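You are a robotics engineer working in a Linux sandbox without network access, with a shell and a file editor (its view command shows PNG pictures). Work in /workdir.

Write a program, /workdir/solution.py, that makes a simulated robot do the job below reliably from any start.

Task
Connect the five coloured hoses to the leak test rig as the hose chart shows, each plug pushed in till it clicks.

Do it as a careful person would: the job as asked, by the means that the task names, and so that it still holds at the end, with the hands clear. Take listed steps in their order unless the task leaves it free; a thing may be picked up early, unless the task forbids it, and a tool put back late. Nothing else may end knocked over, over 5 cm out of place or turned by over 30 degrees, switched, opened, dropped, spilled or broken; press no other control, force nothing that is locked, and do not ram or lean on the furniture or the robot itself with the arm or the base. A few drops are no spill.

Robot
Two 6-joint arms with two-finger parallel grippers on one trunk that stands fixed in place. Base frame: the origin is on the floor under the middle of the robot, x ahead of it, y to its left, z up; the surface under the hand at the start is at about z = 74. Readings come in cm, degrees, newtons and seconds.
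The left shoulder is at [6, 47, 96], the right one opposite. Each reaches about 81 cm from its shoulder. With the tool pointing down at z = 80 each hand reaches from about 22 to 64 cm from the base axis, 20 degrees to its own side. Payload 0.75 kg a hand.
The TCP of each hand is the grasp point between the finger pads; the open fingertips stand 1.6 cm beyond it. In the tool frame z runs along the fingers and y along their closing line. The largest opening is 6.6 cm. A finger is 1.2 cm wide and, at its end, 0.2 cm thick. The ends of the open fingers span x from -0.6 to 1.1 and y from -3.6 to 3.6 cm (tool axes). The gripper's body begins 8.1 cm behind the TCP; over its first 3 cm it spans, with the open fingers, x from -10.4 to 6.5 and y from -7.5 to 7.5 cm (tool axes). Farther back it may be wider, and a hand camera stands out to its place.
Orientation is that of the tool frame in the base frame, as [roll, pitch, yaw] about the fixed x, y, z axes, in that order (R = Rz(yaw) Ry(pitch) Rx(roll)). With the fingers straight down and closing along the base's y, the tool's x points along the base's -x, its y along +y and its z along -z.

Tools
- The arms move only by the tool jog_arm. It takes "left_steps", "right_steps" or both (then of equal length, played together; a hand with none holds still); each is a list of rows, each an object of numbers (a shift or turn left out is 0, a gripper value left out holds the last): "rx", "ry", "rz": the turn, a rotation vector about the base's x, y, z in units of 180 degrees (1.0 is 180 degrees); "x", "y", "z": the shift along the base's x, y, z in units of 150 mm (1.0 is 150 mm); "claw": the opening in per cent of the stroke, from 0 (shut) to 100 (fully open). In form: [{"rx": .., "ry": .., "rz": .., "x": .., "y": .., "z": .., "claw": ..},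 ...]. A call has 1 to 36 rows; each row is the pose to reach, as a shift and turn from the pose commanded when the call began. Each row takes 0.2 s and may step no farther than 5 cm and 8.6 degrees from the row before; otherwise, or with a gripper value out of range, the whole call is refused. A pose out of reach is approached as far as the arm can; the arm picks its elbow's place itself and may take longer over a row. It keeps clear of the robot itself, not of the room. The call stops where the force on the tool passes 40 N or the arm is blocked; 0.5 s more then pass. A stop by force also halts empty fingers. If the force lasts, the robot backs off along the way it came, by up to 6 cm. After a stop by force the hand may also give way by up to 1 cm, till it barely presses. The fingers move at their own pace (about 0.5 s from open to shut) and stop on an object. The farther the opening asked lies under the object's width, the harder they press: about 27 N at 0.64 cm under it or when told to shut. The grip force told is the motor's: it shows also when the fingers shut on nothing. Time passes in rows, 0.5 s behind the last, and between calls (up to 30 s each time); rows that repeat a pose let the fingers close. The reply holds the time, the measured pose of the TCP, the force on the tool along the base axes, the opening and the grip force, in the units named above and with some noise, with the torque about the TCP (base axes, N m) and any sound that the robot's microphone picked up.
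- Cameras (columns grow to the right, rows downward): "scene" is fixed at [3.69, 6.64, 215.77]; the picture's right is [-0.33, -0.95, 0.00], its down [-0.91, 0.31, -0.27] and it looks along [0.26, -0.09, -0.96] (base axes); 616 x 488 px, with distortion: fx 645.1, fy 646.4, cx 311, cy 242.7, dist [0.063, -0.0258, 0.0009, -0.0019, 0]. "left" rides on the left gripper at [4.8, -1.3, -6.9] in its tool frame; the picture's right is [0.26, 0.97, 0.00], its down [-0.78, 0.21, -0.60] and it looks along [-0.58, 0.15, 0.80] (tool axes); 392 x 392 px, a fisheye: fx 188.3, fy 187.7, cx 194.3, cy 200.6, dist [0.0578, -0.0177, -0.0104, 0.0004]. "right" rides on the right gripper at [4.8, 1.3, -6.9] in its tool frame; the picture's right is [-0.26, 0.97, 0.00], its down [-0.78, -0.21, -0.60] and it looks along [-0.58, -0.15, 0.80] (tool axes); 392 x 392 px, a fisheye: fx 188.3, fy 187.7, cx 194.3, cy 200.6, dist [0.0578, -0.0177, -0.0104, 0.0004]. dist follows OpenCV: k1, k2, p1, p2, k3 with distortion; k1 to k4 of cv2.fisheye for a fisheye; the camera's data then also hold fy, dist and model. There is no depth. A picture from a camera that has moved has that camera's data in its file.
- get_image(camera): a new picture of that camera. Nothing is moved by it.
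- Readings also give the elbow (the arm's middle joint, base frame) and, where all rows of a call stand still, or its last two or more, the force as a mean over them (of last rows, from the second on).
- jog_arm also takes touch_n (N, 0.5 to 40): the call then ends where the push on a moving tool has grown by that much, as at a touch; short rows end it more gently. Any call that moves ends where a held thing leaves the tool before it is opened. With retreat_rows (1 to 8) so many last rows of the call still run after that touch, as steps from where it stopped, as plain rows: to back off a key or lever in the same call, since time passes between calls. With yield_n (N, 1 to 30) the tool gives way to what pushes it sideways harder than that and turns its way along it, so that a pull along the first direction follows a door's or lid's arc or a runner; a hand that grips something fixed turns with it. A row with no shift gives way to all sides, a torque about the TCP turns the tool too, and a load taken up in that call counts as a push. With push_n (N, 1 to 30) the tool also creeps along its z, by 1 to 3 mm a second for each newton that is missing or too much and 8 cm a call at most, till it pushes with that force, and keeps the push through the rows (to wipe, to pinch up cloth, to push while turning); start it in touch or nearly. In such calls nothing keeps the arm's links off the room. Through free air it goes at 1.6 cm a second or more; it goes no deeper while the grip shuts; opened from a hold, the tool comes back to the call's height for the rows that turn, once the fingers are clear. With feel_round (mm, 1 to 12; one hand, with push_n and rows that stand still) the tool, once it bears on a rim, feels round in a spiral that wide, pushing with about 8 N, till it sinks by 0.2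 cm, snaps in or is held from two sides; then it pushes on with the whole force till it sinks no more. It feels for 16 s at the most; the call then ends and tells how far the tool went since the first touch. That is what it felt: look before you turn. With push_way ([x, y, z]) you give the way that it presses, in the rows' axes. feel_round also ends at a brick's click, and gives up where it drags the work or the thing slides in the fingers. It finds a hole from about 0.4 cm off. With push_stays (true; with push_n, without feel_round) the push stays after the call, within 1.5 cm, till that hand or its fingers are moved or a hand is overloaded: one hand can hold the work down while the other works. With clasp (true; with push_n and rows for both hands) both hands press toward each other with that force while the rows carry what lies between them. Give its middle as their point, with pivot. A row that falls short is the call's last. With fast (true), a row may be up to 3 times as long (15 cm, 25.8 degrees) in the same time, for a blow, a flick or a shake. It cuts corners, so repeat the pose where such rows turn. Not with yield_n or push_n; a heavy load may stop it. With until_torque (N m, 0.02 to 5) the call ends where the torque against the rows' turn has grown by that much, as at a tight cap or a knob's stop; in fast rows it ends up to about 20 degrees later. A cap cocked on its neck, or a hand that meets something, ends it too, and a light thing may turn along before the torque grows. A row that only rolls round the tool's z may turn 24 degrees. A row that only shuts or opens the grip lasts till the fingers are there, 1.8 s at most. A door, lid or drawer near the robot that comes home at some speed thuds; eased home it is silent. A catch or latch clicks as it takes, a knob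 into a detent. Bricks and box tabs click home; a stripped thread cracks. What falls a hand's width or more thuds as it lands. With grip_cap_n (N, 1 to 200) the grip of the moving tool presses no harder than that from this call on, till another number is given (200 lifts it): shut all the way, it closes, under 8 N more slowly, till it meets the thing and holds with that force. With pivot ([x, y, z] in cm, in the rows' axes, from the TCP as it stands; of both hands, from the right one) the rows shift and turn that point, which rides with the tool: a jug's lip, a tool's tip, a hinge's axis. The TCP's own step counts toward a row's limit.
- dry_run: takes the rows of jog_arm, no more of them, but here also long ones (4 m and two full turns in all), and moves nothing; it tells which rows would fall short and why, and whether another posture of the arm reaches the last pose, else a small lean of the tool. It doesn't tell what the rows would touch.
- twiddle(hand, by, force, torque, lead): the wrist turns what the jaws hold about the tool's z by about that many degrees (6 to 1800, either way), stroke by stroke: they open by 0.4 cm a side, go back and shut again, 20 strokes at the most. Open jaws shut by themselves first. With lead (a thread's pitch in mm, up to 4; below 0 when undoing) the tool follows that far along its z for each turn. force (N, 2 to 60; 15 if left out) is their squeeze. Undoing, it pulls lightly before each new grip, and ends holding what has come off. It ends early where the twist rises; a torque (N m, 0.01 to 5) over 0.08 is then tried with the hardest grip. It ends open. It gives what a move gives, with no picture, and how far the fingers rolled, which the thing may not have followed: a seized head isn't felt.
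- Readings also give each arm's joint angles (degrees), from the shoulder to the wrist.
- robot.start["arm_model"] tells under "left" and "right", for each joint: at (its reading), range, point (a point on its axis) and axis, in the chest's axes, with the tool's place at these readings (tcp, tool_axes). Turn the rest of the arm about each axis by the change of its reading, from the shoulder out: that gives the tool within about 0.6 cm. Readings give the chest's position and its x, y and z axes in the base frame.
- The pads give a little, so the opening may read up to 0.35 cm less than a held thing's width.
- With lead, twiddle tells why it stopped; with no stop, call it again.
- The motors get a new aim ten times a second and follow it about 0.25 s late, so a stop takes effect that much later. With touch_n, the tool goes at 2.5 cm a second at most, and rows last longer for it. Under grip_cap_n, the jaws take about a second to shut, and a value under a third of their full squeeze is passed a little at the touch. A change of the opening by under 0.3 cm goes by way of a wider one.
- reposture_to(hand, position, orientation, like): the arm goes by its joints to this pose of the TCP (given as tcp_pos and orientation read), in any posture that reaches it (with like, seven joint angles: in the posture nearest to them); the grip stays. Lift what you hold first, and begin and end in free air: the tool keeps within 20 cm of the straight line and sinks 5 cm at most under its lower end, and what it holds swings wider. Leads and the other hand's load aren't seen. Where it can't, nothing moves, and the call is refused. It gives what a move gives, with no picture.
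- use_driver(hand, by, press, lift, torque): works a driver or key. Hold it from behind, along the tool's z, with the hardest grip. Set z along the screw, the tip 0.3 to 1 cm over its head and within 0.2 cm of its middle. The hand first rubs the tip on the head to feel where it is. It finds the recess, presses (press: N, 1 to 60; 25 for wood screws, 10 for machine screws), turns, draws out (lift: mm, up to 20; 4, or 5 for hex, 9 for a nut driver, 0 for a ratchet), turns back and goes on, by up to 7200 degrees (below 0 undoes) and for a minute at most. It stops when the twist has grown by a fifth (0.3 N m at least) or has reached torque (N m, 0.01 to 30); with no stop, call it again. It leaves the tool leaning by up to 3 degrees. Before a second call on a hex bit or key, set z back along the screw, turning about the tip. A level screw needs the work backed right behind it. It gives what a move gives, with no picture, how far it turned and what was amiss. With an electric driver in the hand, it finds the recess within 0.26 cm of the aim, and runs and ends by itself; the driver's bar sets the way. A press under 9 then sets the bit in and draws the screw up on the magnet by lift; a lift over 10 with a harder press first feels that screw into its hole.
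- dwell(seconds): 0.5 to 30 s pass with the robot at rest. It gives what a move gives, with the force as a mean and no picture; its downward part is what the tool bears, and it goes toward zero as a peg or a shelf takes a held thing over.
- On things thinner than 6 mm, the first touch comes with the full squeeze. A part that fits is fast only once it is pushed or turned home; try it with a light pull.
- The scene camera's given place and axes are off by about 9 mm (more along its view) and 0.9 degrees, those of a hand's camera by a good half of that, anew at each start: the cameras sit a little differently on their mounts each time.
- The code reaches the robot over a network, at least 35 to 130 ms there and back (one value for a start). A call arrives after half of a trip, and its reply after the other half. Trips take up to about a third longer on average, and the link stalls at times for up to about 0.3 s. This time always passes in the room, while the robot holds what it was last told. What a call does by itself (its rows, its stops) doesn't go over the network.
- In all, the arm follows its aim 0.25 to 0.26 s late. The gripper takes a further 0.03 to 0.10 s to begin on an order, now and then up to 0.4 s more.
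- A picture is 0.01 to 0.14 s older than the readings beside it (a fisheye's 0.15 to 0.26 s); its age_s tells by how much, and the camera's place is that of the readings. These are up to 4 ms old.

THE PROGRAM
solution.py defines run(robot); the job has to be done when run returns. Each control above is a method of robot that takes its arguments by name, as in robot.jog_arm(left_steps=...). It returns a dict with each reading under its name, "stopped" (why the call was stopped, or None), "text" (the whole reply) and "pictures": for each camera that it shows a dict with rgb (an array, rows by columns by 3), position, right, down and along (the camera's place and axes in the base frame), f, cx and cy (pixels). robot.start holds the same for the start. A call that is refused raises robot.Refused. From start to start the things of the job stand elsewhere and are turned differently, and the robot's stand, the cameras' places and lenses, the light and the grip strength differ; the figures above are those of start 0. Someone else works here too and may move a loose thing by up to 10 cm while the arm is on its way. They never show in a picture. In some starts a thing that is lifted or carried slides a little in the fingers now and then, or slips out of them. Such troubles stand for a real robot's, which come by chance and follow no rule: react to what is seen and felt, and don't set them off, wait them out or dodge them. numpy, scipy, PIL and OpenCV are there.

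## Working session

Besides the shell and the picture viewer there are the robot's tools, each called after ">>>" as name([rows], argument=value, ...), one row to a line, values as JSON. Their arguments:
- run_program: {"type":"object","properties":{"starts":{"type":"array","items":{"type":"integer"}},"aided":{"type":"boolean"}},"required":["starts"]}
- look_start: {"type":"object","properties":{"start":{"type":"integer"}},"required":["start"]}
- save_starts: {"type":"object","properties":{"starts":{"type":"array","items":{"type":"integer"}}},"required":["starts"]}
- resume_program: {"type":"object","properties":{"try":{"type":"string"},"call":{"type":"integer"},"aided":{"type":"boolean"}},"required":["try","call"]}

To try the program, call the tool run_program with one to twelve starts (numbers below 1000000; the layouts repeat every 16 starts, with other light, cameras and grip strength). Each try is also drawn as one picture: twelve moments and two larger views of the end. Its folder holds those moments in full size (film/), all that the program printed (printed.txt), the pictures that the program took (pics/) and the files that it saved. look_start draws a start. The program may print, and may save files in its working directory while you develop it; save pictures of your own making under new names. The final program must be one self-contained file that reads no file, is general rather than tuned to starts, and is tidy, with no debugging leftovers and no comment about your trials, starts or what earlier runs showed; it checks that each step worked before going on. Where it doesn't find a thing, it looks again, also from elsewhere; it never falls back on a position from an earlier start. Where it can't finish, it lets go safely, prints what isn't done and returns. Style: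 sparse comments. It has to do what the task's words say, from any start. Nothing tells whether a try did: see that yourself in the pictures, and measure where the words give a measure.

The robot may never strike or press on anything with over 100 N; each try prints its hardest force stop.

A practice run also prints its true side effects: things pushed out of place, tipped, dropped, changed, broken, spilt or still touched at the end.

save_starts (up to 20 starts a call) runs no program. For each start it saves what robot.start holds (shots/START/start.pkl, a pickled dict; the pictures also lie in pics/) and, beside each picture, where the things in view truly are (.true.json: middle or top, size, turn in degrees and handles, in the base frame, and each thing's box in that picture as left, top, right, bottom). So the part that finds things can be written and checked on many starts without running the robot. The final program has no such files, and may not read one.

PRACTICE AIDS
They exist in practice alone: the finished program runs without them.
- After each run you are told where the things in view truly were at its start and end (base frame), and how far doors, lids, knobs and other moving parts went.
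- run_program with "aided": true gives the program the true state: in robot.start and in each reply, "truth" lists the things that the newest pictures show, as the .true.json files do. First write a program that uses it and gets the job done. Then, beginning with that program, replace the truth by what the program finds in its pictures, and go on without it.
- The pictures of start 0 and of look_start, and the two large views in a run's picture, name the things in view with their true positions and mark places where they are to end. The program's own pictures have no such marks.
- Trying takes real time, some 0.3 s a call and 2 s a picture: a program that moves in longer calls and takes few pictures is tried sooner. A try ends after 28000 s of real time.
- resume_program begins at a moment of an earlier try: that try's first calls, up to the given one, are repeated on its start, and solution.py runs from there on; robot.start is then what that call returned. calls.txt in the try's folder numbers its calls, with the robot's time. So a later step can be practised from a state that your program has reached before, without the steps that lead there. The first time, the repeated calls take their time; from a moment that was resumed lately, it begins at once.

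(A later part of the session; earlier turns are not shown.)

View /workdir/start0/pics/000_scene.png

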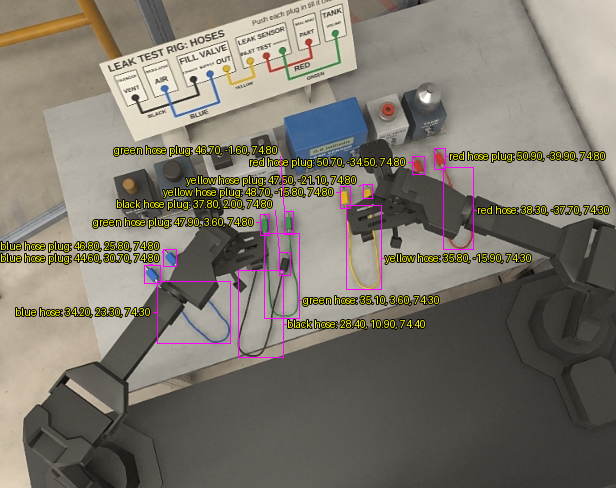

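```bash
cd /workdir && ls && wc -l src/*
```

```text
B.pkl
C.pkl
D.pkl
E.pkl
H.pkl
K.pkl
KR.pkl
P13.pkl
R.pkl
R2.pkl
S.pkl
T.pkl
Vs.pkl
acts.py
ba.py
ba2.py
build.sh
cal0.pkl
cal1.pkl
cal2.pkl
calib.py
calls.py
det.py
det2.py
det3.py
dev.py
e1.py
e2.py
e3.py
e4.py
e5.py
e6.py
e7.py
e8.py
e9.py
ed.py
exp1.py
explore_base.py
fing.pkl
fing.py
fing2.py
fr.pkl
front.npy
geo.py
holds.py
jl.py
jumps.py
kin.py
lay.py
mock.py
moves.py
offs.pkl
picks.py
pics
plot.py
pushes.py
rec.py
rig_new.py
rig_t.txt
runs
sheet.py
shots
sol.py
solution.py
src
src_v1
src_v2
src_v3
start0
survey.py
t1.py
t10.py
t11.py
t12.py
t13.py
t14.py
t15.py
t16.py
t17.py
t18.py
t2.py
t20.py
t21.py
t22.py
t23.py
t24.py
t25.py
t26.py
t27.py
t28.py
t29.py
t3.py
t30.py
t31.py
t32.py
t33.py
t34.py
t35.py
t36.py
t37.py
t38.py
t39.py
t4.py
t40.py
t41.py
t42.py
t43.py
t5.py
t6.py
t7.py
t8.py
t9.py
tops.py
trace.py
tune.log
tune.py
unseat.py
v
   70 src/0_head.py
  142 src/1_arm.py
  132 src/2_view.py
  131 src/3_rig.py
  274 src/4_plugs.py
  226 src/5_hand.py
  421 src/6_job.py
 1396 total
```

```bash
cd /workdir && cat src/0_head.py src/1_arm.py src/2_view.py
```

```text
"""Connects five hoses to the leak test rig as its chart shows. Units: cm, N; angles in radians unless named."""
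import itertools

import cv2
import numpy as np
from scipy.spatial import ConvexHull, KDTree
from scipy.spatial.transform import Rotation

X, Y, Z = np.eye(3)
DEG = np.pi / 180


class Failed(Exception):
    pass


def turn(vector):
    return Rotation.from_rotvec(vector).as_matrix()


def angle(matrix):
    return Rotation.from_matrix(matrix).as_rotvec()


def norm(v):
    return np.linalg.norm(v, axis=-1)


def unit(v):
    return v / (norm(v)[..., None] + 1e-12)


def dot(a, b):
    return (a * b).sum(-1)


def beyond(value, limit):
    return np.maximum(value - limit, 0)


def wrapped(degrees):
    return (degrees + 180) % 360 - 180


def about(axis, degrees):
    return turn(np.multiply.outer(np.radians(degrees), axis))


def tool_axes(tilt, heading=0.0, roll=0.0):
    """Fingers down, leaned forward by tilt, rolled about the heading (degrees)."""
    return about(Z, heading) @ about(X, roll) @ about(Y, 180 - tilt)


def between(a, b, count):
    way = angle(b[1] @ a[1].T)
    return [(a[0] + k * (b[0] - a[0]), turn(k * way) @ a[1]) for k in np.linspace(0, 1, count + 1)[1:]]


def cheapest(costs, extra, most=60):
    """The least of costs[k] + extra(k) and its k; extra is worked out only where it can matter."""
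    best = np.inf, None
    for k in np.argsort(costs)[:most]:
        if costs[k] + 0.2 >= best[0]:
            break
        total = costs[k] + extra(k)
        if total < best[0]:
            best = total, k
    return best


# ---------------------------------------------------------------- arm

JOINTS = [0, 1, 3, 4, 5, 6]
STROKE = 6.6
STICTION = np.array([0.3, 0.72, 0.33, 0.1, 0.1, 0.17]) * DEG
STIFFNESS = np.array([150, 350, 350, 55, 100, 20]) / DEG


class Arm:
    """One arm in the frame of its own readings; aims are advanced by what the soft joints lag."""

    def __init__(self, robot, side):
        self.robot, self.side = robot, side
        model, chest = robot.start["arm_model"][side], np.array(robot.start["chest position"])
        self.zero = np.radians(model["at"])[JOINTS]
        self.limits = np.radians(model["range"])[JOINTS]
        self.points = np.array(model["point"])[JOINTS] + chest
        self.axes = np.array(model["axis"])[JOINTS]
        self.tool = np.array(model["tcp"]) + chest, turn(angle(np.array(model["tool_axes"]).T))
        self.wrist = (self.points[4] - self.tool[0]) @ self.tool[1]
        self.links = norm(self.points[[1, 4]] - self.points[2])
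        self.sag = np.array([0, -1.25, -0.6, 0, 0, 0]) * DEG
        self.clicks, self.astray = 0, True
        self.read(robot.start)
        self.aim = self.p, self.R

    def read(self, reply):
        self.stopped = reply.get("stopped")
        self.clicks += "snap" in str(reply.get("heard"))
        self.p = np.array(reply[self.side + "_tcp_pos"])
        self.R = Rotation.from_euler("xyz", reply[self.side + "_orientation"], degrees=True).as_matrix()
        self.force = np.array(reply[self.side + "_force"])
        self.opening = reply[self.side + "_opening"]
        told = np.radians(reply[self.side + "_joint angles"])[JOINTS]
        solved = self.inverse(self.p, self.R, told)
        self.q = told if solved is None else solved

    def forward(self, q):
        R, shift, axes, points = np.eye(3), np.zeros(3), [], []
        for axis, point, step in zip(self.axes, self.points, turn(self.axes * (q - self.zero)[:, None])):
            axes.append(R @ axis)
            points.append(R @ point + shift)
            shift = shift + R @ (point - step @ point)
            R = R @ step
        p, axes = R @ self.tool[0] + shift, np.array(axes)
        return p, R @ self.tool[1], np.r_[np.cross(axes, p - points).T, axes.T]

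    def inverse(self, p, R, q):
        weight = np.array([1, 1, 1, 20, 20, 20])
        for _ in range(30):
            at, turned, jacobian = self.forward(q)
            error, jacobian = np.r_[p - at, angle(R @ turned.T)] * weight, jacobian * weight[:, None]
            if norm(error) < 1e-3:
                return q
            step = np.linalg.solve(jacobian.T @ jacobian + 0.01 * np.eye(6), jacobian.T @ error)
            q = q + step * min(1, 0.5 / abs(step).max())
        return None

    def reserve(self, p, R):
        """How much farther the wrist could be from the shoulder."""
        return sum(self.links) - norm(p + R @ self.wrist - self.points[1])

    def effort(self, p, R):
        """How awkward these poses are for the joints; infinite where the arm should not go."""
        (upper, fore), way, fingers = self.links, p + R @ self.wrist - self.points[1], R[..., 2]
        length, out = norm(way)[..., None], unit(way)
        up = unit(Z - out * out[..., 2:])
        dip = np.arccos(np.clip((fore ** 2 + length ** 2 - upper ** 2) / (2 * fore * length), -1, 1))
        forearm, under = out * np.cos(dip) - up * np.sin(dip), -out * np.sin(dip) - up * np.cos(dip)
        hinge, reserve = unit(np.cross(forearm, fingers)), self.reserve(p, R)
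        bend, swing, spin = (np.degrees(np.arccos(np.clip(dot(a, b), -1, 1))) for a, b in (
            (forearm, fingers), (hinge, np.cross(forearm, under)), (hinge, R[..., 1])))
        cost = beyond(4.5, reserve) ** 2 / 3 + beyond(22, bend) ** 2 / 30 + beyond(swing, 90) ** 2 / 300
        return np.where((reserve > 1) & (bend > 8) & (bend < 116) & (swing < 130) & (spin < 160), cost, np.inf)

    def reposture(self, p, R):
        euler = Rotation.from_matrix(R).as_euler("xyz", degrees=True)
        self.read(self.robot.reposture_to(hand=self.side, position=list(map(float, p)), orientation=euler.tolist(),
                                          like=np.insert(self.zero / DEG, 2, 0).tolist()))
        self.astray = bool(self.stopped)
        self.aim = self.slack() if self.stopped else (np.array(p, float), R)

    def slack(self):
        """The aim at which the arm stays where it is and presses on nothing."""
        return self.forward(self.q + self.sag)[:2]

    def lag(self):
        aimed = self.inverse(*self.aim, self.q)
        return np.zeros(6) if aimed is None else aimed - self.q - self.sag

    def advance(self, p, R, wrench):
        """The aim that takes up the joints' friction toward this pose, and the aim that gets the tool there."""
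        q, lag = self.inverse(p, R, self.q), self.lag()
        if q is None or self.reserve(p, R) < 0.3:
            raise Failed(f"the {self.side} arm does not reach")
        share, grip = np.clip((q - self.q) / (0.12 * DEG), -1, 1), np.clip(lag, -STICTION, STICTION)
        friction = share * STICTION + (1 - abs(share)) * grip
        strain = 0 if wrench is None else self.forward(self.q)[2].T @ wrench / STIFFNESS
        return [self.forward(aim + self.sag + friction)[:2] for aim in (self.q + lag - grip, q + strain)]

    def move(self, poses, pace=3.5, opening=None, wrench=None):
        """Goes through the poses; a wrench is given where the tool is to end in touch, exerting it."""
        before = self.inverse(*poses[-2], self.q) if len(poses) > 1 else self.q
        braced, last = self.advance(*poses[-1], wrench)
        short = len(poses) == 1 and norm(poses[0][0] - self.p) < 2.5
        stops = [braced] if short and norm(braced[0] - self.aim[0]) > 0.25 else []
        path = (stops or [self.aim]) + [(p + 0.8 * Z, R) for p, R in poses[:-1]] + [last]
        legs = [(a, b[0] - a[0], angle(b[1] @ a[1].T)) for a, b in zip(path, path[1:])]
        marks = np.cumsum([0] + [max(norm(d) / pace, norm(w) / (7.5 * DEG), 1e-3) for _, d, w in legs])
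        steps = np.r_[0.5, np.ones(int(marks[-1])), 0.5] if marks[-1] > 0.4 else np.ones(1)
        for at in np.interp(np.cumsum(steps) / steps.sum() * marks[-1], marks, np.arange(len(marks))):
            leg = min(int(at), len(legs) - 1)
            (p, R), d, w = legs[leg]
            stops.append((p + (at - leg) * d, turn((at - leg) * w) @ R))
        for first in range(0, len(stops), 36):
            self.play(stops[first:first + 36], opening)
            if self.stopped:
                raise Failed(f"the {self.side} arm stopped: {self.stopped}")
        if wrench is None and before is not None:
            sense = np.sign(self.q - before) * (abs(self.q - before) > 0.15 * DEG)
            miss = np.clip(self.lag() - sense * STICTION, -DEG, DEG) * abs(sense)
            self.sag = np.clip(self.sag + 0.5 * miss, -4 * DEG, 4 * DEG)

    def play(self, stops, opening=None):
        rows = []
        for p, R in stops:
            values = np.r_[(p - self.aim[0]) / 15, angle(R @ self.aim[1].T) / np.pi]
            rows.append(dict(zip(("x", "y", "z", "rx", "ry", "rz"), values.tolist())))
            if opening is not None:
                rows[-1]["claw"] = float(np.clip(100 * opening / STROKE, 0, 100))
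        self.read(self.robot.jog_arm(**{self.side + "_steps": rows}))
        self.aim = stops[-1]
        if self.stopped or norm(self.aim[0] - self.p) > 12:
            self.aim, self.astray = self.slack(), True

    def grip(self, opening):
        self.play([self.aim], opening)

    def relax(self):
        self.play(between(self.aim, self.slack(), 3))


# ---------------------------------------------------------------- pictures and shapes

def blur(image, sigma):
    return cv2.GaussianBlur(np.asarray(image, np.float32), (0, 0), sigma)


def grow(mask, pixels):
    disc = cv2.getStructuringElement(cv2.MORPH_ELLIPSE, (2 * pixels + 1,) * 2)
    return cv2.dilate(mask.astype(np.uint8), disc) > 0


def sample(image, pixels):
    flat = np.asarray(pixels, np.float32).reshape(-1, 2)
    table = np.pad(flat, ((0, -len(flat) % 512), (0, 0))).reshape(-1, 512, 2)
    values = cv2.remap(np.asarray(image, np.float32), table, None, cv2.INTER_LINEAR)
    return values.reshape(-1, *image.shape[2:])[:len(flat)].reshape(pixels.shape[:-1] + image.shape[2:])


def lattice(*ranges):
    return np.stack(np.meshgrid(*ranges, indexing="ij"), -1).reshape(-1, len(ranges)).astype(float)


def spread(half, step):
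    return step * np.arange(-round(half / step), round(half / step) + 1)


def prism(x_range, radius, sides):
    """Corners of a prism along x, with one pair of them on the y axis."""
    x, phi = lattice(x_range, np.arange(sides) * 2 * np.pi / sides).T
    return np.c_[x, radius * np.cos(phi), radius * np.sin(phi)]


class Solid:
    def __init__(self, corners, colour=(0, 0, 0)):
        self.planes = np.unique(ConvexHull(corners).equations.round(4), axis=0).astype(np.float32)
        self.middle = np.mean(corners, 0)
        self.radius = norm(corners - self.middle).max()
        self.colour = colour


def cast(solids, origin, rays):
    """For each ray: the distance to the first solid, that solid's index (or -1) and its normal."""
    flat = rays.reshape(-1, 3).astype(np.float32)
    depth, which, normal = np.full(len(flat), 1e4), np.full(len(flat), -1), np.zeros_like(flat)
    for k, solid in enumerate(solids):
        way = (solid.middle - origin).astype(np.float32)
        clear = way @ way - solid.radius ** 2
        near = np.flatnonzero(flat @ way > (np.sqrt(clear) if clear > 0 else -np.inf))
        slope = solid.planes[:, :3] @ flat[near].T + np.float32(1e-9)
        reach = -(solid.planes @ np.r_[origin, 1]).astype(np.float32)[:, None] / slope
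        entries = np.where(slope < 0, reach, 0)
        entry = entries.max(0)
        hit = entry < np.minimum(np.where(slope > 0, reach, 1e4).min(0), depth[near])
        near = near[hit]
        depth[near], which[near], normal[near] = entry[hit], k, solid.planes[entries[:, hit].argmax(0), :3]
    return depth.reshape(rays.shape[:-1]), which.reshape(rays.shape[:-1]), normal.reshape(rays.shape)


# Finger points as (tool x, distance outward from the pad, tool z).
FINGER_EDGES = np.array([[[0.61, 0.1, 1.6], [1.21, 1.49, -1.48]], [[-2.8, 0.69, -5.13], [-0.42, 0.03, 1.45]]])
FINGER_PARTS = [np.array(part) for part in (
    [[0.65, 0, 1.65], [0.65, 0.15, 1.65], [-0.42, 0, 1.55], [1.55, 2.2, -3], [-2, 2.2, -3], [-3, 0.72, -5.7],
     [2.05, 0.78, -5.7]],
    [[1.5, 2.1, -2.9], [1.5, 3.3, -3.3], [1.85, 4, -4.1], [2.1, 3.9, -5.3], [2.4, 2.9, -8], [2.4, 1.2, -8],
     [2.05, 0.9, -5.7], [-2, 2.1, -2.9], [-2.2, 3.3, -3.2], [-2.5, 4.1, -4.1], [-3, 4.2, -5.3], [-3.6, 3.5, -8],
     [-3.6, 1, -8], [-3, 0.8, -5.7]])]


def on_finger(points, side, opening):
    return (points + Y * opening / 2) * [1, side, 1]


class Camera:
    """A hand's fisheye; place and axes are in the tool frame."""

    def __init__(self, picture, arm):
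        self.focal, self.centre = np.array([picture["f"], picture["fy"]]), np.array([picture["cx"], picture["cy"]])
        self.terms = np.r_[np.asarray(picture["dist"])[::-1], 1]
        self.place = (picture["position"] - arm.p) @ arm.R
        self.axes = turn(angle(arm.R.T @ np.array([picture[k] for k in ("right", "down", "along")]).T))
        flat = (np.dstack(np.indices(picture["rgb"].shape[:2])[::-1]) - self.centre) / self.focal
        angles = np.linspace(0, 1.3, 500)
        off_axis = np.interp(norm(flat), angles * np.polyval(self.terms, angles ** 2), angles)
        self.rays = np.dstack([unit(flat) * np.sin(off_axis)[..., None], np.cos(off_axis)]) @ self.axes.T
        self.field = (off_axis < 63 * DEG) & (self.rays[..., 2] > 0.2)
        self.field[[0, -1]] = self.field[:, [0, -1]] = False

    def pixels(self, ways):
        ways = ways @ self.axes
        side = np.hypot(ways[..., 0], ways[..., 1]) + 1e-9
        off_axis = np.arctan2(side, ways[..., 2])
        scale = off_axis * np.polyval(self.terms, np.minimum(off_axis, 1.3) ** 2) / side
        return self.centre + self.focal * ways[..., :2] * scale[..., None]

    def calibrate(self, shots):
        """Finds the camera's true place from the outlines of the open fingers in (rgb, opening) shots."""
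        along = np.linspace(0.05, 0.95, 12)[:, None]
        for step, width in ((0.2, 4), (0.07, 2), (0.025, 1.2)):
            places, score = self.place + lattice(*[spread(n * step, step) for n in (7, 7, 10)]), 0
            for (rgb, opening), side, edge in itertools.product(shots, (-1, 1), FINGER_EDGES):
                shade = blur(np.sqrt(rgb.mean(2)), 0.8)
                a, b = on_finger(edge, side, opening)
                points = a + along * (b - a)
                tangent = unit(np.gradient(self.pixels(points - self.place), axis=0))
                out = tangent[:, ::-1] * [side * width, -side * width]
                pixels = self.pixels(points - places[:, None])
                score = score + np.clip(sample(shade, pixels + out) - sample(shade, pixels - out), -1, 5).mean(1)
            self.place = places[np.argmax(score)]

    def unhidden(self, opening):
        fingers = [Solid(on_finger(part, side, opening)) for part in FINGER_PARTS for side in (-1, 1)]
        return self.field & ~grow(cast(fingers, self.place, self.rays)[1] >= 0, 3)


class View:
    """A picture with the pose (p, R) of the tool that took it, in the rig's frame."""

    def __init__(self, camera, rgb, opening, p, R):
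        self.camera, self.rgb, self.p, self.R = camera, rgb.astype(np.float32), p, R
        self.free = camera.unhidden(opening)

    @property
    def eye(self):
        return self.p + self.R @ self.camera.place

    def rays(self):
        return self.camera.rays @ self.R.T

    def pixels(self, points):
        return self.camera.pixels((points - self.eye) @ self.R)
```

```bash
cd /workdir && cat src/3_rig.py src/4_plugs.py
```

```text
# ---------------------------------------------------------------- rig
# The rig's frame: x = 0 in the front of its boxes, y = 0 in their middle, z = 0 on the table.

DARK, SLATE, LIGHT, AZURE = (65, 66, 68), (96, 107, 116), (171, 172, 174), (60, 95, 140)
BOXES = [("SILENCER", 5.75, 36.82, 30.1, 9.06, DARK), ("REGULATOR", 6.59, 27.92, 20.14, 9.99, SLATE),
         ("FILL VALVE", 7.7, 17.22, 0.8, 10.5, LIGHT), ("LEAK SENSOR", 9.8, -1.85, -18.12, 13.96, AZURE),
         ("SEAL HEAD", 6.26, -20.8, -28.2, 10.14, LIGHT), ("TANK", 3.76, -29.94, -37.46, 9.06, SLATE)]
PORTS = [("VENT", 2.62, 33.5), ("AIR", 1.67, 24), ("EXHAUST", 4.4, 14.5), ("SUPPLY", 3.7, 9), ("OUT", 1.95, 3.5),
         ("INLET", 2.85, -4.5), ("TEST", 2.37, -10), ("REFERENCE", 4.63, -15.5), ("PART", 2.49, -24.5),
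         ("VOLUME", 4.02, -33.75)]
SOCKETS = np.array([[-1.23, y, 4.93] for _, _, y in PORTS])
TEXELS = 30


def draw_front():
    front = np.zeros((15 * TEXELS, 80 * TEXELS, 3), np.float32)

    def area(left, right, top, bottom):
        return front[round((15 - top) * TEXELS):round((15 - bottom) * TEXELS),
                     round((40 - left) * TEXELS):round((40 - right) * TEXELS)]

    def write(text, width, y, z):
        sizes = {"I ": 0.28, "FLT": 0.61, "EPSVXY": 0.667, "OG": 0.78, "M": 0.83}
        ends = np.cumsum([0] + [next((w for k, w in sizes.items() if letter in k), 0.722) for letter in text])
        em = width / (ends[-1] - 0.07)
        ends = y + (ends[-1] / 2 - ends) * em
        for letter, left, right in zip(text, ends, ends[1:]):
            glyph = cv2.putText(np.zeros((120, 120), np.uint8), letter, (20, 95), cv2.FONT_HERSHEY_SIMPLEX, 3, 255, 15)
            u, v, w, h = cv2.boundingRect(glyph)
            if w:
                bearing = em * (0.015 if letter in "ATVXY" else 0.035)
                patch = area(left - bearing, right + bearing, z + 0.344 * em, z - 0.344 * em)
                ink = cv2.resize(glyph[v:v + h, u:u + w], patch.shape[1::-1], interpolation=cv2.INTER_AREA) / 255
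                patch += ink[..., None] * ((35 if patch.mean() > 125 else 255) - patch)

    for title, width, left, right, _, colour in BOXES:
        area(left + 0.5, right - 0.5, 15, 0)[:] = colour
        write(title, width, (left + right) / 2, 8.34)
    for label, width, y in PORTS:
        write(label, width, y, 6.87)
    area(-5.04, -15.0, 13.17, 9.71)[:] = 195, 190, 150
    return blur(front, 0.8)


FRONT = draw_front()
RIG = ([Solid(lattice((0, 8.44), box[2:4], (0.5, box[4])), box[5]) for box in BOXES]
       + [Solid(lattice((-0.4, 9), (-39.2, 39.2), (0, 0.88)), (125, 120, 119)),
          Solid(lattice((-0.63, -0.47), (-39.2, 39.2), (0.65, 0.87)), (194,) * 3),
          Solid(lattice((-3, 9), (-41, 41), (-1, 0)), (170,) * 3)]
       + [Solid(socket + part[:, [0, 2, 1]], (grey,) * 3) for socket in SOCKETS for part, grey in (
           (prism((0, 1), 0.97, 16), 171), (prism((-0.01, 0.1), 0.37, 12), 71),
           (prism((0.46, 1.3), 1.2, 6), 119))])


def render_rig(view):
    """The rig as the view should show it: colours, the points seen, and where they can be trusted."""
    rays = view.rays()
    depth, which, normal = cast(RIG, view.eye, rays)
    points = view.eye + np.minimum(depth, 60)[..., None] * rays
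    shade = 1 - 0.45 * abs(normal[..., 1]) + 0.02 * normal[..., 2]
    rgb = np.array([solid.colour for solid in RIG])[which] * shade[..., None]
    x, y, z = np.moveaxis(points, -1, 0)
    front = (which >= 0) & (which < len(BOXES)) & (normal[..., 0] < -0.5)
    if front.any():
        rgb[front] = sample(FRONT, np.c_[40 - y[front], 15 - z[front]] * TEXELS - 0.5)
    digits = (abs(y + 10) < 4.5) & (abs(z - 11.4) < 0.95)
    return rgb, points, (which >= 0) & (z > -0.01) & ~digits & ~((x > 1.5) & (z > 8.5))


def contrast(rgb, mask, sigma):
    """Band-passed log colours of even local strength, blind to exposure and colour cast."""
    mask = mask.astype(np.float32)[..., None]

    def mean(image, s):
        return blur(image * mask, s).reshape(image.shape) / (blur(mask, s)[..., None] + 1e-4)

    level = np.log(mean(rgb, sigma) + 25)
    band = level - mean(level, 2.5 * sigma)
    return mask * band / np.sqrt(mean((band ** 2).sum(2, keepdims=True), 3 * sigma) + 0.006)


def shrink(image, factor):
    return cv2.resize(np.asarray(image, np.float32), None, fx=1 / factor, fy=1 / factor, interpolation=cv2.INTER_AREA)


def search_rig(view, usable, shifts, sigma):
    rgb, points, known = render_rig(view)
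    model, seen = contrast(rgb, known, sigma), np.dstack([contrast(view.rgb, usable, sigma), usable])
    marks = known & view.camera.field & (norm(model) > 0.4)
    if not marks.any():
        return
    points, model = (part[marks][::1 + marks.sum() // 1500] for part in (points, model))
    scores = []
    for batch in np.array_split(shifts, 1 + len(shifts) // 200):
        found = sample(seen, view.pixels(points - batch[:, None]))
        scores += list((found[..., :3] * model).sum((1, 2)) / (found[..., 3] @ norm(model) ** 2 + 30) ** 0.75)
    view.p = view.p + shifts[np.argmax(scores)]


def align_rig(view, usable, start, doubt, levels):
    """Moves the view's pose till the rig matches; returns the correlation and the pose's information matrix."""
    match, information = 0, np.zeros((6, 6))
    for factor, sigma in levels:
        rgb, points, known = render_rig(view)
        known &= view.camera.field
        if (known & usable).sum() < 300:
            return 0, np.zeros((6, 6))
        points = points[known]
        pixels, flow = view.pixels(points), np.zeros(known.shape + (2, 6), np.float32)
        ways = list(np.eye(3)) + [np.cross(axis, points - view.p) for axis in np.eye(3)]
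        flow[known] = np.stack([(view.pixels(points - 1e-3 * way) - pixels) * 1e3 for way in ways], -1)
        flow, rgb = flow[factor // 2::factor, factor // 2::factor] / factor, shrink(rgb, factor)
        for _ in range(4):
            warped = np.zeros(known.shape + (4,), np.float32)
            warped[known] = sample(np.dstack([view.rgb, usable]), view.pixels(points))
            warped = shrink(warped, factor)
            mask = warped[..., 3] > 0.95
            model, seen = contrast(rgb, mask, sigma), contrast(warped[..., :3], mask, sigma)
            inner = ~grow(~mask, 1)
            weight = (1 / (1 + (blur(norm(seen - model) ** 2, 2 * sigma) / 0.4) ** 2))[inner]
            dv, du = (slope[inner] for slope in np.gradient((model + seen) / 2, axis=(0, 1)))
            jacobian = (du[..., None] * flow[inner][:, None, 0] + dv[..., None] * flow[inner][:, None, 1])
            weighted = (jacobian * weight[:, None, None]).reshape(-1, 6).T / (15 * sigma ** 2)
            information, prior = weighted @ jacobian.reshape(-1, 6), np.diag(1 / np.square(doubt))
            gone = np.r_[view.p - start[0], angle(view.R @ start[1].T)]
            step = -np.linalg.solve(information + prior, weighted @ (seen - model)[inner].ravel() + prior @ gone)
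            view.p, view.R = view.p + step[:3], turn(step[3:]) @ view.R
            match = (seen * model).sum() / np.sqrt((seen ** 2).sum() * (model ** 2).sum() + 1)
    return match, information


# ---------------------------------------------------------------- plugs
# A plug's frame: x toward its nose; ferrule from -2.5, six-sided body from -1.7 to 1.1, nose to 2.5.

COLOURS = ("black", "blue", "green", "red", "yellow")
NOSE, LYING, MIDDLE = 2.5, 0.8, -0.35 * X
BODY = prism((-1.65, 0.95), 0.89, 6)
CORE = np.concatenate([prism(np.linspace(-1.4, 0.7, 5), radius, 6) for radius in (0.3, 0.65)])
FACES = np.array([[0, np.cos(a), np.sin(a), -0.77] for a in (np.arange(6) + 0.5) * 60 * DEG]
                 + [[-1, 0, 0, -1.65], [1, 0, 0, -0.95]])
EDGES = np.array([[k, k + 6, k, (k - 1) % 6] for k in range(6)]
                 + [[6 * end + k, 6 * end + (k + 1) % 6, k, 6 + end] for end in (0, 1) for k in range(6)])


class Plug:
    def __init__(self, colour, pose, quality):
        self.colour, self.pose, self.quality = colour, pose, quality
        self.p, (self.roll, self.pitch, self.heading) = pose[:3], wrapped(pose[3:])
        self.R = Rotation.from_euler("xyz", pose[3:], degrees=True).as_matrix()


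def others(colour):
    return [other for other in COLOURS if other != colour]


def frames(poses):
    return poses[..., :3], Rotation.from_euler("xyz", poses[..., 3:], degrees=True).as_matrix()


def balanced(view):
    """The picture relative to the colour and the local brightness of the table."""
    rays = view.rays()
    x, y, _ = np.moveaxis(view.eye + rays * view.eye[2] / np.maximum(-rays[..., 2:], 1e-3), -1, 0)
    table = view.free & (x < -1.5) & (x > -29) & (abs(y) < 48)
    rgb = blur(view.rgb / (np.median(view.rgb[table if table.sum() > 500 else view.free], 0) + 1), 0.6)
    bare = table & (rgb.min(2) > 0.6) & (np.ptp(rgb, axis=2) < 0.12)
    sums = cv2.resize(blur(shrink(np.dstack([rgb.mean(2) * bare, bare]), 4), 5), bare.shape[::-1]) + 0.02
    return rgb * sums[..., 1:] / sums[..., :1]


def tint(rgb, colour):
    r, g, b = np.moveaxis(rgb, -1, 0)
    if colour == "black":
        return np.clip(0.75 - 2 * rgb.max(-1) + rgb.min(-1), 0, None)
    return np.clip({"blue": b - np.maximum(r, 2 * g - b), "green": g - np.maximum(r, b), "red": r - np.maximum(g, 2 * g - b),
                    "yellow": np.minimum(r, g) - b - abs(r - g) / 2}[colour], 0, None)


def painted(rgb, colour):
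    return tint(rgb, colour) > (0.15 if colour == "black" else 0.05 + 0.18 * rgb.max(-1))


def outline_score(view, image, poses, width):
    """Mean step of the image across the body's outline for each pose; pixels that are NaN do not count."""
    places, axes = frames(poses)
    width = max(width * view.camera.focal[0] / norm(places[0] - view.eye), 1.1 + 3 * width)
    corners = view.pixels(places[:, None] + BODY @ axes.transpose(0, 2, 1))
    facing = np.einsum("nij,ni->nj", axes, view.eye - places) @ FACES[:, :3].T + FACES[:, 3] > 0
    n, edge = np.nonzero(facing[:, EDGES[:, 2]] != facing[:, EDGES[:, 3]])
    a, b = corners[n, EDGES[edge, 0]], corners[n, EDGES[edge, 1]]
    out = unit(b - a)[:, ::-1] * [width, -width]
    out *= np.sign(((a - corners.mean(1)[n]) * out).sum(1, keepdims=True))
    pixels = a + np.array([0.125, 0.375, 0.625, 0.875])[:, None, None] * (b - a)
    step = np.nan_to_num(sample(image, pixels - out) - sample(image, pixels + out), nan=0.25).mean(0)
    return np.bincount(n, step * norm(b - a), len(places)) / (np.bincount(n, norm(b - a), len(places)) + 1e-9)


def maximise(score, start, scatter, rounds=10, count=250):
    random = np.random.default_rng(0)
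    trials = start + scatter * random.normal(size=(2 * count, len(start)))
    for _ in range(rounds):
        scores = score(trials)
        best = trials[np.argsort(-scores)[:count // 8]]
        trials = best[:8].mean(0) + random.normal(size=(count, len(best))) @ (best - best.mean(0)) * 1.2 / len(best) ** 0.5
        trials[0] = best[0]
    return best[0], scores.max()


def paint_image(view, rgb, usable, colour, place):
    """1 where the colour is as strong as at the place, 0 on the table, NaN where something else is in the way."""
    spots = view.pixels(place + lattice(*[spread(0.5, 0.25)] * 2, [0]))
    glare = np.clip(np.median(sample(rgb, spots)) / 0.45, 1, 1.3) if colour == "black" else 1
    image = tint(rgb / glare, colour)
    level = np.percentile(sample(image, spots), 65)
    foreign = np.any([painted(rgb, other) for other in others(colour)], 0) & ~painted(rgb, colour)
    return np.where(usable & ~foreign, np.minimum(image / max(level, 0.1), 1), np.nan).astype(np.float32)


def fit_plug(shots, colour, start, doubt):
    """The plug that best suits these (view, paint image) shots; its quality is that in the last one."""
    def score(poses):
        return (sum(outline_score(*shot, poses, width) for shot in shots)
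                - 0.03 * np.sqrt(1 + ((poses - start) / doubt) ** 2).sum(1))

    pose = start
    for width, scatter in ((0.25, [0.35, 0.35, 0.35, 1, 8, 8]), (0.1, [0.15, 0.15, 0.15, 10, 3, 4])):
        pose, _ = maximise(score, pose, np.minimum(scatter, doubt), 8, 160)
    (view, image), (p, R) = shots[-1], frames(pose)
    core = sample(image, view.pixels(p + CORE @ R.T))
    flaws = 1.5 * beyond((core < 0.3).mean(), 0.07) + beyond(np.isnan(core).mean(), 0.3) * (0.8 if colour == "black" else 0.2)
    flaws += 0.4 * beyond(norm(p - view.eye) / view.eye[2], 1.55)
    return Plug(colour, pose, outline_score(view, image, pose[None], 0.3)[0] - flaws)


def follow_hose(view, image, plug, steps):
    """Rows of (x, y, z, heading toward the plug) along the hose from the plug's tail, and how well it shows."""
    paths, scores = np.r_[plug.p - NOSE * plug.R[:, 0], plug.heading][None, None], np.zeros(1)
    for _ in range(steps):
        old, bend = lattice(range(len(paths)), spread(24, 8)).astype(int).T
        headings = paths[old, -1, 3] + bend
        axes = about(Z, headings)
        points = paths[old, -1, :3] - 0.6 * axes[..., 0]
        points[:, 2] = 0.8 * points[:, 2] + 0.06
        left, middle, right = (sample(image, view.pixels(points + k * axes[..., 1])) for k in (-0.6, 0, 0.6))
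        scores = scores[old] + np.nan_to_num(middle - np.nan_to_num(left + right) / 2, nan=0.15) - (bend / 45) ** 2
        best = np.argsort(-scores)[:60]
        paths, scores = np.hstack([paths[old], np.c_[points, headings][:, None]])[best], scores[best]
    return paths[0], scores[0] / steps


def orient(view, image, plug):
    """Turns the plug round if its hose shows at the other end."""
    turned = Plug(plug.colour, np.r_[plug.p + 2 * plug.R @ MIDDLE, -plug.roll, -plug.pitch, plug.heading + 180], plug.quality)
    return max(plug, turned, key=lambda way: follow_hose(view, image, way, 6)[1] + 0.1 * way.R[0, 0])


def find_plugs(view, usable, colours=COLOURS, middle=(-17, 0), half=(17, 48)):
    """Plugs that lie on the table, the clearest first."""
    xs, ys = (centre + spread(extent, 0.125) for centre, extent in zip(middle, half))
    rgb, patch = balanced(view), lattice(xs, ys, [LYING]).reshape(len(xs), len(ys), 3)
    top = sample(np.dstack([rgb, usable]), view.pixels(patch))
    seen = (top[..., 3] > 0.9) & (patch[..., 0] < -0.8)
    bare, plugs = seen & ~np.any([painted(top[..., :3], colour) for colour in COLOURS], 0), []
    trials = lattice(spread(0.9, 0.3), spread(0.9, 0.3), [0], [0], [0], np.arange(-90, 90, 12))
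    trials[:, :3] -= frames(trials)[1] @ MIDDLE
    for colour in colours:
        share = np.mean([painted(gain * top[..., :3], colour) & seen for gain in (0.95, 0.88, 0.8)], 0)
        density = blur(share, 4) / (blur(np.maximum(share, bare), 4) + 0.1) * (blur(bare, 14) > 0.15)
        peaks = (density > 0.62) & (density == cv2.dilate(density, np.ones((15, 15))))
        peaks &= grow(painted(1.3 * top[..., :3], colour) & seen, 7)
        places = []
        for place in patch[peaks][np.argsort(-density[peaks])]:
            if len(places) < 8 and all(norm(place - other) > 1 for other in places):
                places.append(place)
                image, poses = paint_image(view, rgb, usable, colour, place), trials + np.r_[place, 0, 0, 0]
                scores = outline_score(view, image, poses, 0.35)
                if scores.max() > 0.27:
                    plug = fit_plug([(view, image)], colour, poses[scores.argmax()], [2, 2, 0.15, 15, 3, 40])
                    plugs.append(orient(view, image, plug))
    plugs = [plug for plug in plugs if plug.quality > 0.33 and plug.p[0] + NOSE * abs(plug.R[0, 0]) < 1]
    return distinct(sorted(plugs, key=lambda plug: -plug.quality))


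def distinct(plugs):
    kept = []
    for plug in plugs:
        if all(other.colour != plug.colour or norm(other.p - plug.p) > 1.6 for other in kept):
            kept.append(plug)
    return kept


def plug_shadow(view, plugs):
    """Pixels that plugs at these (place, axes) may cover."""
    solids = [Solid(p + prism((-2.6, 1.3), 1.1, 8) @ R.T) for p, R in plugs]
    return cast(solids, view.eye, view.rays())[1] >= 0


def hose_points(view, usable, cells, ends):
    """Points over these cells where a hose shows; ends tells for each colour how many of its plugs are in the rig."""
    rgb, points = balanced(view), [np.zeros((0, 3))]
    lying, arching = (np.c_[cells, np.interp(cells[:, 0], (-19, -12, -6), heights)]
                      for heights in ((0.5, 0.5, 0.5), (0.5, 3.2, 4.9)))
    for colour, count in ends.items():
        mask = painted(1.15 * rgb, colour) & usable
        for layer in ([lying], [lying, arching], [arching])[count]:
            points.append(layer[sample(mask, view.pixels(layer)) > 0.5])
    return np.concatenate(points)


def between_fingers(view, held, colours):
    """Pixels of these colours where a hose would show that lies across the held plug."""
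    def region(corners):
        return cast([Solid(held[0] + corners @ held[1].T)], view.camera.place, view.camera.rays)[1] == 0

    rgb, seen = balanced(view), np.zeros_like(view.free)
    for colour in colours:
        if colour == "black":
            beside = region(lattice((-3.5, -2), (-1.5, 1.5), (0, 1))) & ~region(1.1 * BODY)
            zone = (region(0.85 * BODY) | beside) & view.free & ~region(prism((-3.2, -1.6), 0.62, 8))
            seen |= zone & (rgb.max(2) < 0.42) & (np.ptp(rgb, axis=2) < 0.25 * rgb.max(2))
        else:
            seen |= region(lattice((-1.2, 2), (-1.1, 1.1), (0.3, 2.2))) & (tint(rgb, colour) > 0.02 + 0.18 * rgb.max(2))
    return ~grow(~seen, 1)


def rim(x, radius, degrees, roll=None):
    """Points on a rim of the plug by their angle from above, with outward ways; six-sided if a roll is given."""
    face = degrees if roll is None else np.round((degrees - roll) / 60) * 60 + roll
    phi, face = np.radians(degrees), np.radians(face)
    radius = radius / np.cos(phi - face)
    return np.c_[0 * phi + x, radius * np.sin(phi), radius * np.cos(phi)], np.c_[0 * phi, np.sin(face), np.cos(face)]


def plug_marks(view, colour, roll):
    """Edges and bright rims of a plug seen from behind: (image, is a bright line, weight, rim)."""
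    rgb = balanced(view)
    light, white = np.log(rgb.mean(2) + 0.1), np.log(rgb.min(2) + 0.15)
    paint = -light if colour == "black" else 2 * tint(rgb, colour) / (rgb.max(2) + 0.3)
    top = np.arange(-75, 76, 10)
    return [(paint, False, 1, rim(0.95, 0.77, top, roll)),
            (paint, False, 0.7, rim(-1.65, 0.77, np.r_[85:150:10, -85:-150:-10], roll)),
            (-paint, False, 0.3, rim(-1.72, 0.45, spread(90, 15))),
            (light, True, 0.7, rim(-1.66, 0.73, top, roll)),
            (white, True, 1, rim(-2.48, 0.42, spread(100, 12.5)))]


def marks_score(view, marks, places, axes):
    total = 0
    for image, bright_line, weight, (points, ways) in marks:
        middle, outside = (view.pixels(places[:, None] + at @ axes.transpose(0, 2, 1))
                           for at in (points, points + 0.05 * ways))
        out = unit(outside - middle) * (2.5 if bright_line else 1.5)
        inner, outer = sample(image, middle - out), sample(image, middle + out)
        strength = 2 * sample(image, middle) - inner - outer - abs(inner - outer) / 2 if bright_line else inner - outer
        total = total + weight * np.arcsinh(strength / 0.2).mean(1)
    return total


def fit_held(view, colour, held, opening):
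    """The held plug's (place, axes) in the tool frame, sought near the given ones, and how well it shows."""
    marks = plug_marks(view, colour, 30 if opening < 1.57 else 0)
    place, axes, doubt = view.p + view.R @ held[0], view.R @ held[1], np.array([0.25, 0.03, 0.12, 5, 3, 0.7])

    def score(poses):
        shifts, turns = frames(poses)
        return (marks_score(view, marks, place + shifts @ axes.T, axes @ turns)
                - 0.06 * np.sqrt(1 + (poses / doubt) ** 2).sum(1))

    pose, quality = max((maximise(score, np.r_[along, np.zeros(5)], [0.3, 0.06, 0.2, 5, 5, 1], 12)
                         for along in (-0.7, -0.2, 0.2, 0.7, 1.3)), key=lambda fit: fit[1])
    shift, turned = frames(pose * [1, 1, 1, 0, 1, 1])
    return (held[0] + held[1] @ shift, held[1] @ turned), quality


# ---------------------------------------------------------------- chart

DOTS = np.array([23.2, 16.5, 9.8, 5.9, 2.1, -3.4, -7.2, -11, -17.1, -23.2])


def chart_colours(view):
    """The colours of the chart's row of dots, which stand for the sockets from left to right; None if unclear."""
    zs, ys = np.arange(10, 28, 0.2), np.arange(-48, 48, 0.2)
    plane = lattice([22], zs, ys)[:, [0, 2, 1]].reshape(len(zs), len(ys), 3)
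    sheet = sample(view.rgb * view.free[..., None], view.pixels(plane))
    sheet = (sheet + 5) / (cv2.morphologyEx(blur(sheet, 1), cv2.MORPH_CLOSE, np.ones((21, 21))) + 5)
    disc = cv2.getStructuringElement(cv2.MORPH_ELLIPSE, (5, 5))
    blots = blur(cv2.morphologyEx(1 - sheet.min(2), cv2.MORPH_OPEN, disc), 2.5)
    blots -= np.maximum(np.roll(blots, 9, 1), np.roll(blots, -9, 1))

    def cells(rows):
        y, z, scale, slope, skew = rows.T[..., None]
        return np.stack([y + scale * DOTS + skew * (DOTS ** 2 - 200) - ys[0], z + slope * DOTS - zs[0]], -1) / 0.2

    def score(rows):
        return sample(blots, cells(rows)).mean(1)

    rows = lattice(spread(20, 0.5), 19 + spread(5, 0.5), 1 + spread(0.15, 0.03), spread(0.06, 0.03), spread(0.004, 0.002))
    row, _ = maximise(score, rows[score(rows).argmax()], [0.3, 0.3, 0.015, 0.015, 0.001])
    dots = sample(blur(sheet, 1.5), cells(row[None]))[0]
    tints = np.array([tint(dots, colour) for colour in COLOURS])
    names = [COLOURS[k] for k in tints.argmax(0)]
    clear = tints.max(0).min() > 0.08 and sample(blots, cells(row[None])).min() > 0.1
    return names if clear and all(names.count(colour) == 2 for colour in COLOURS) else None
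```

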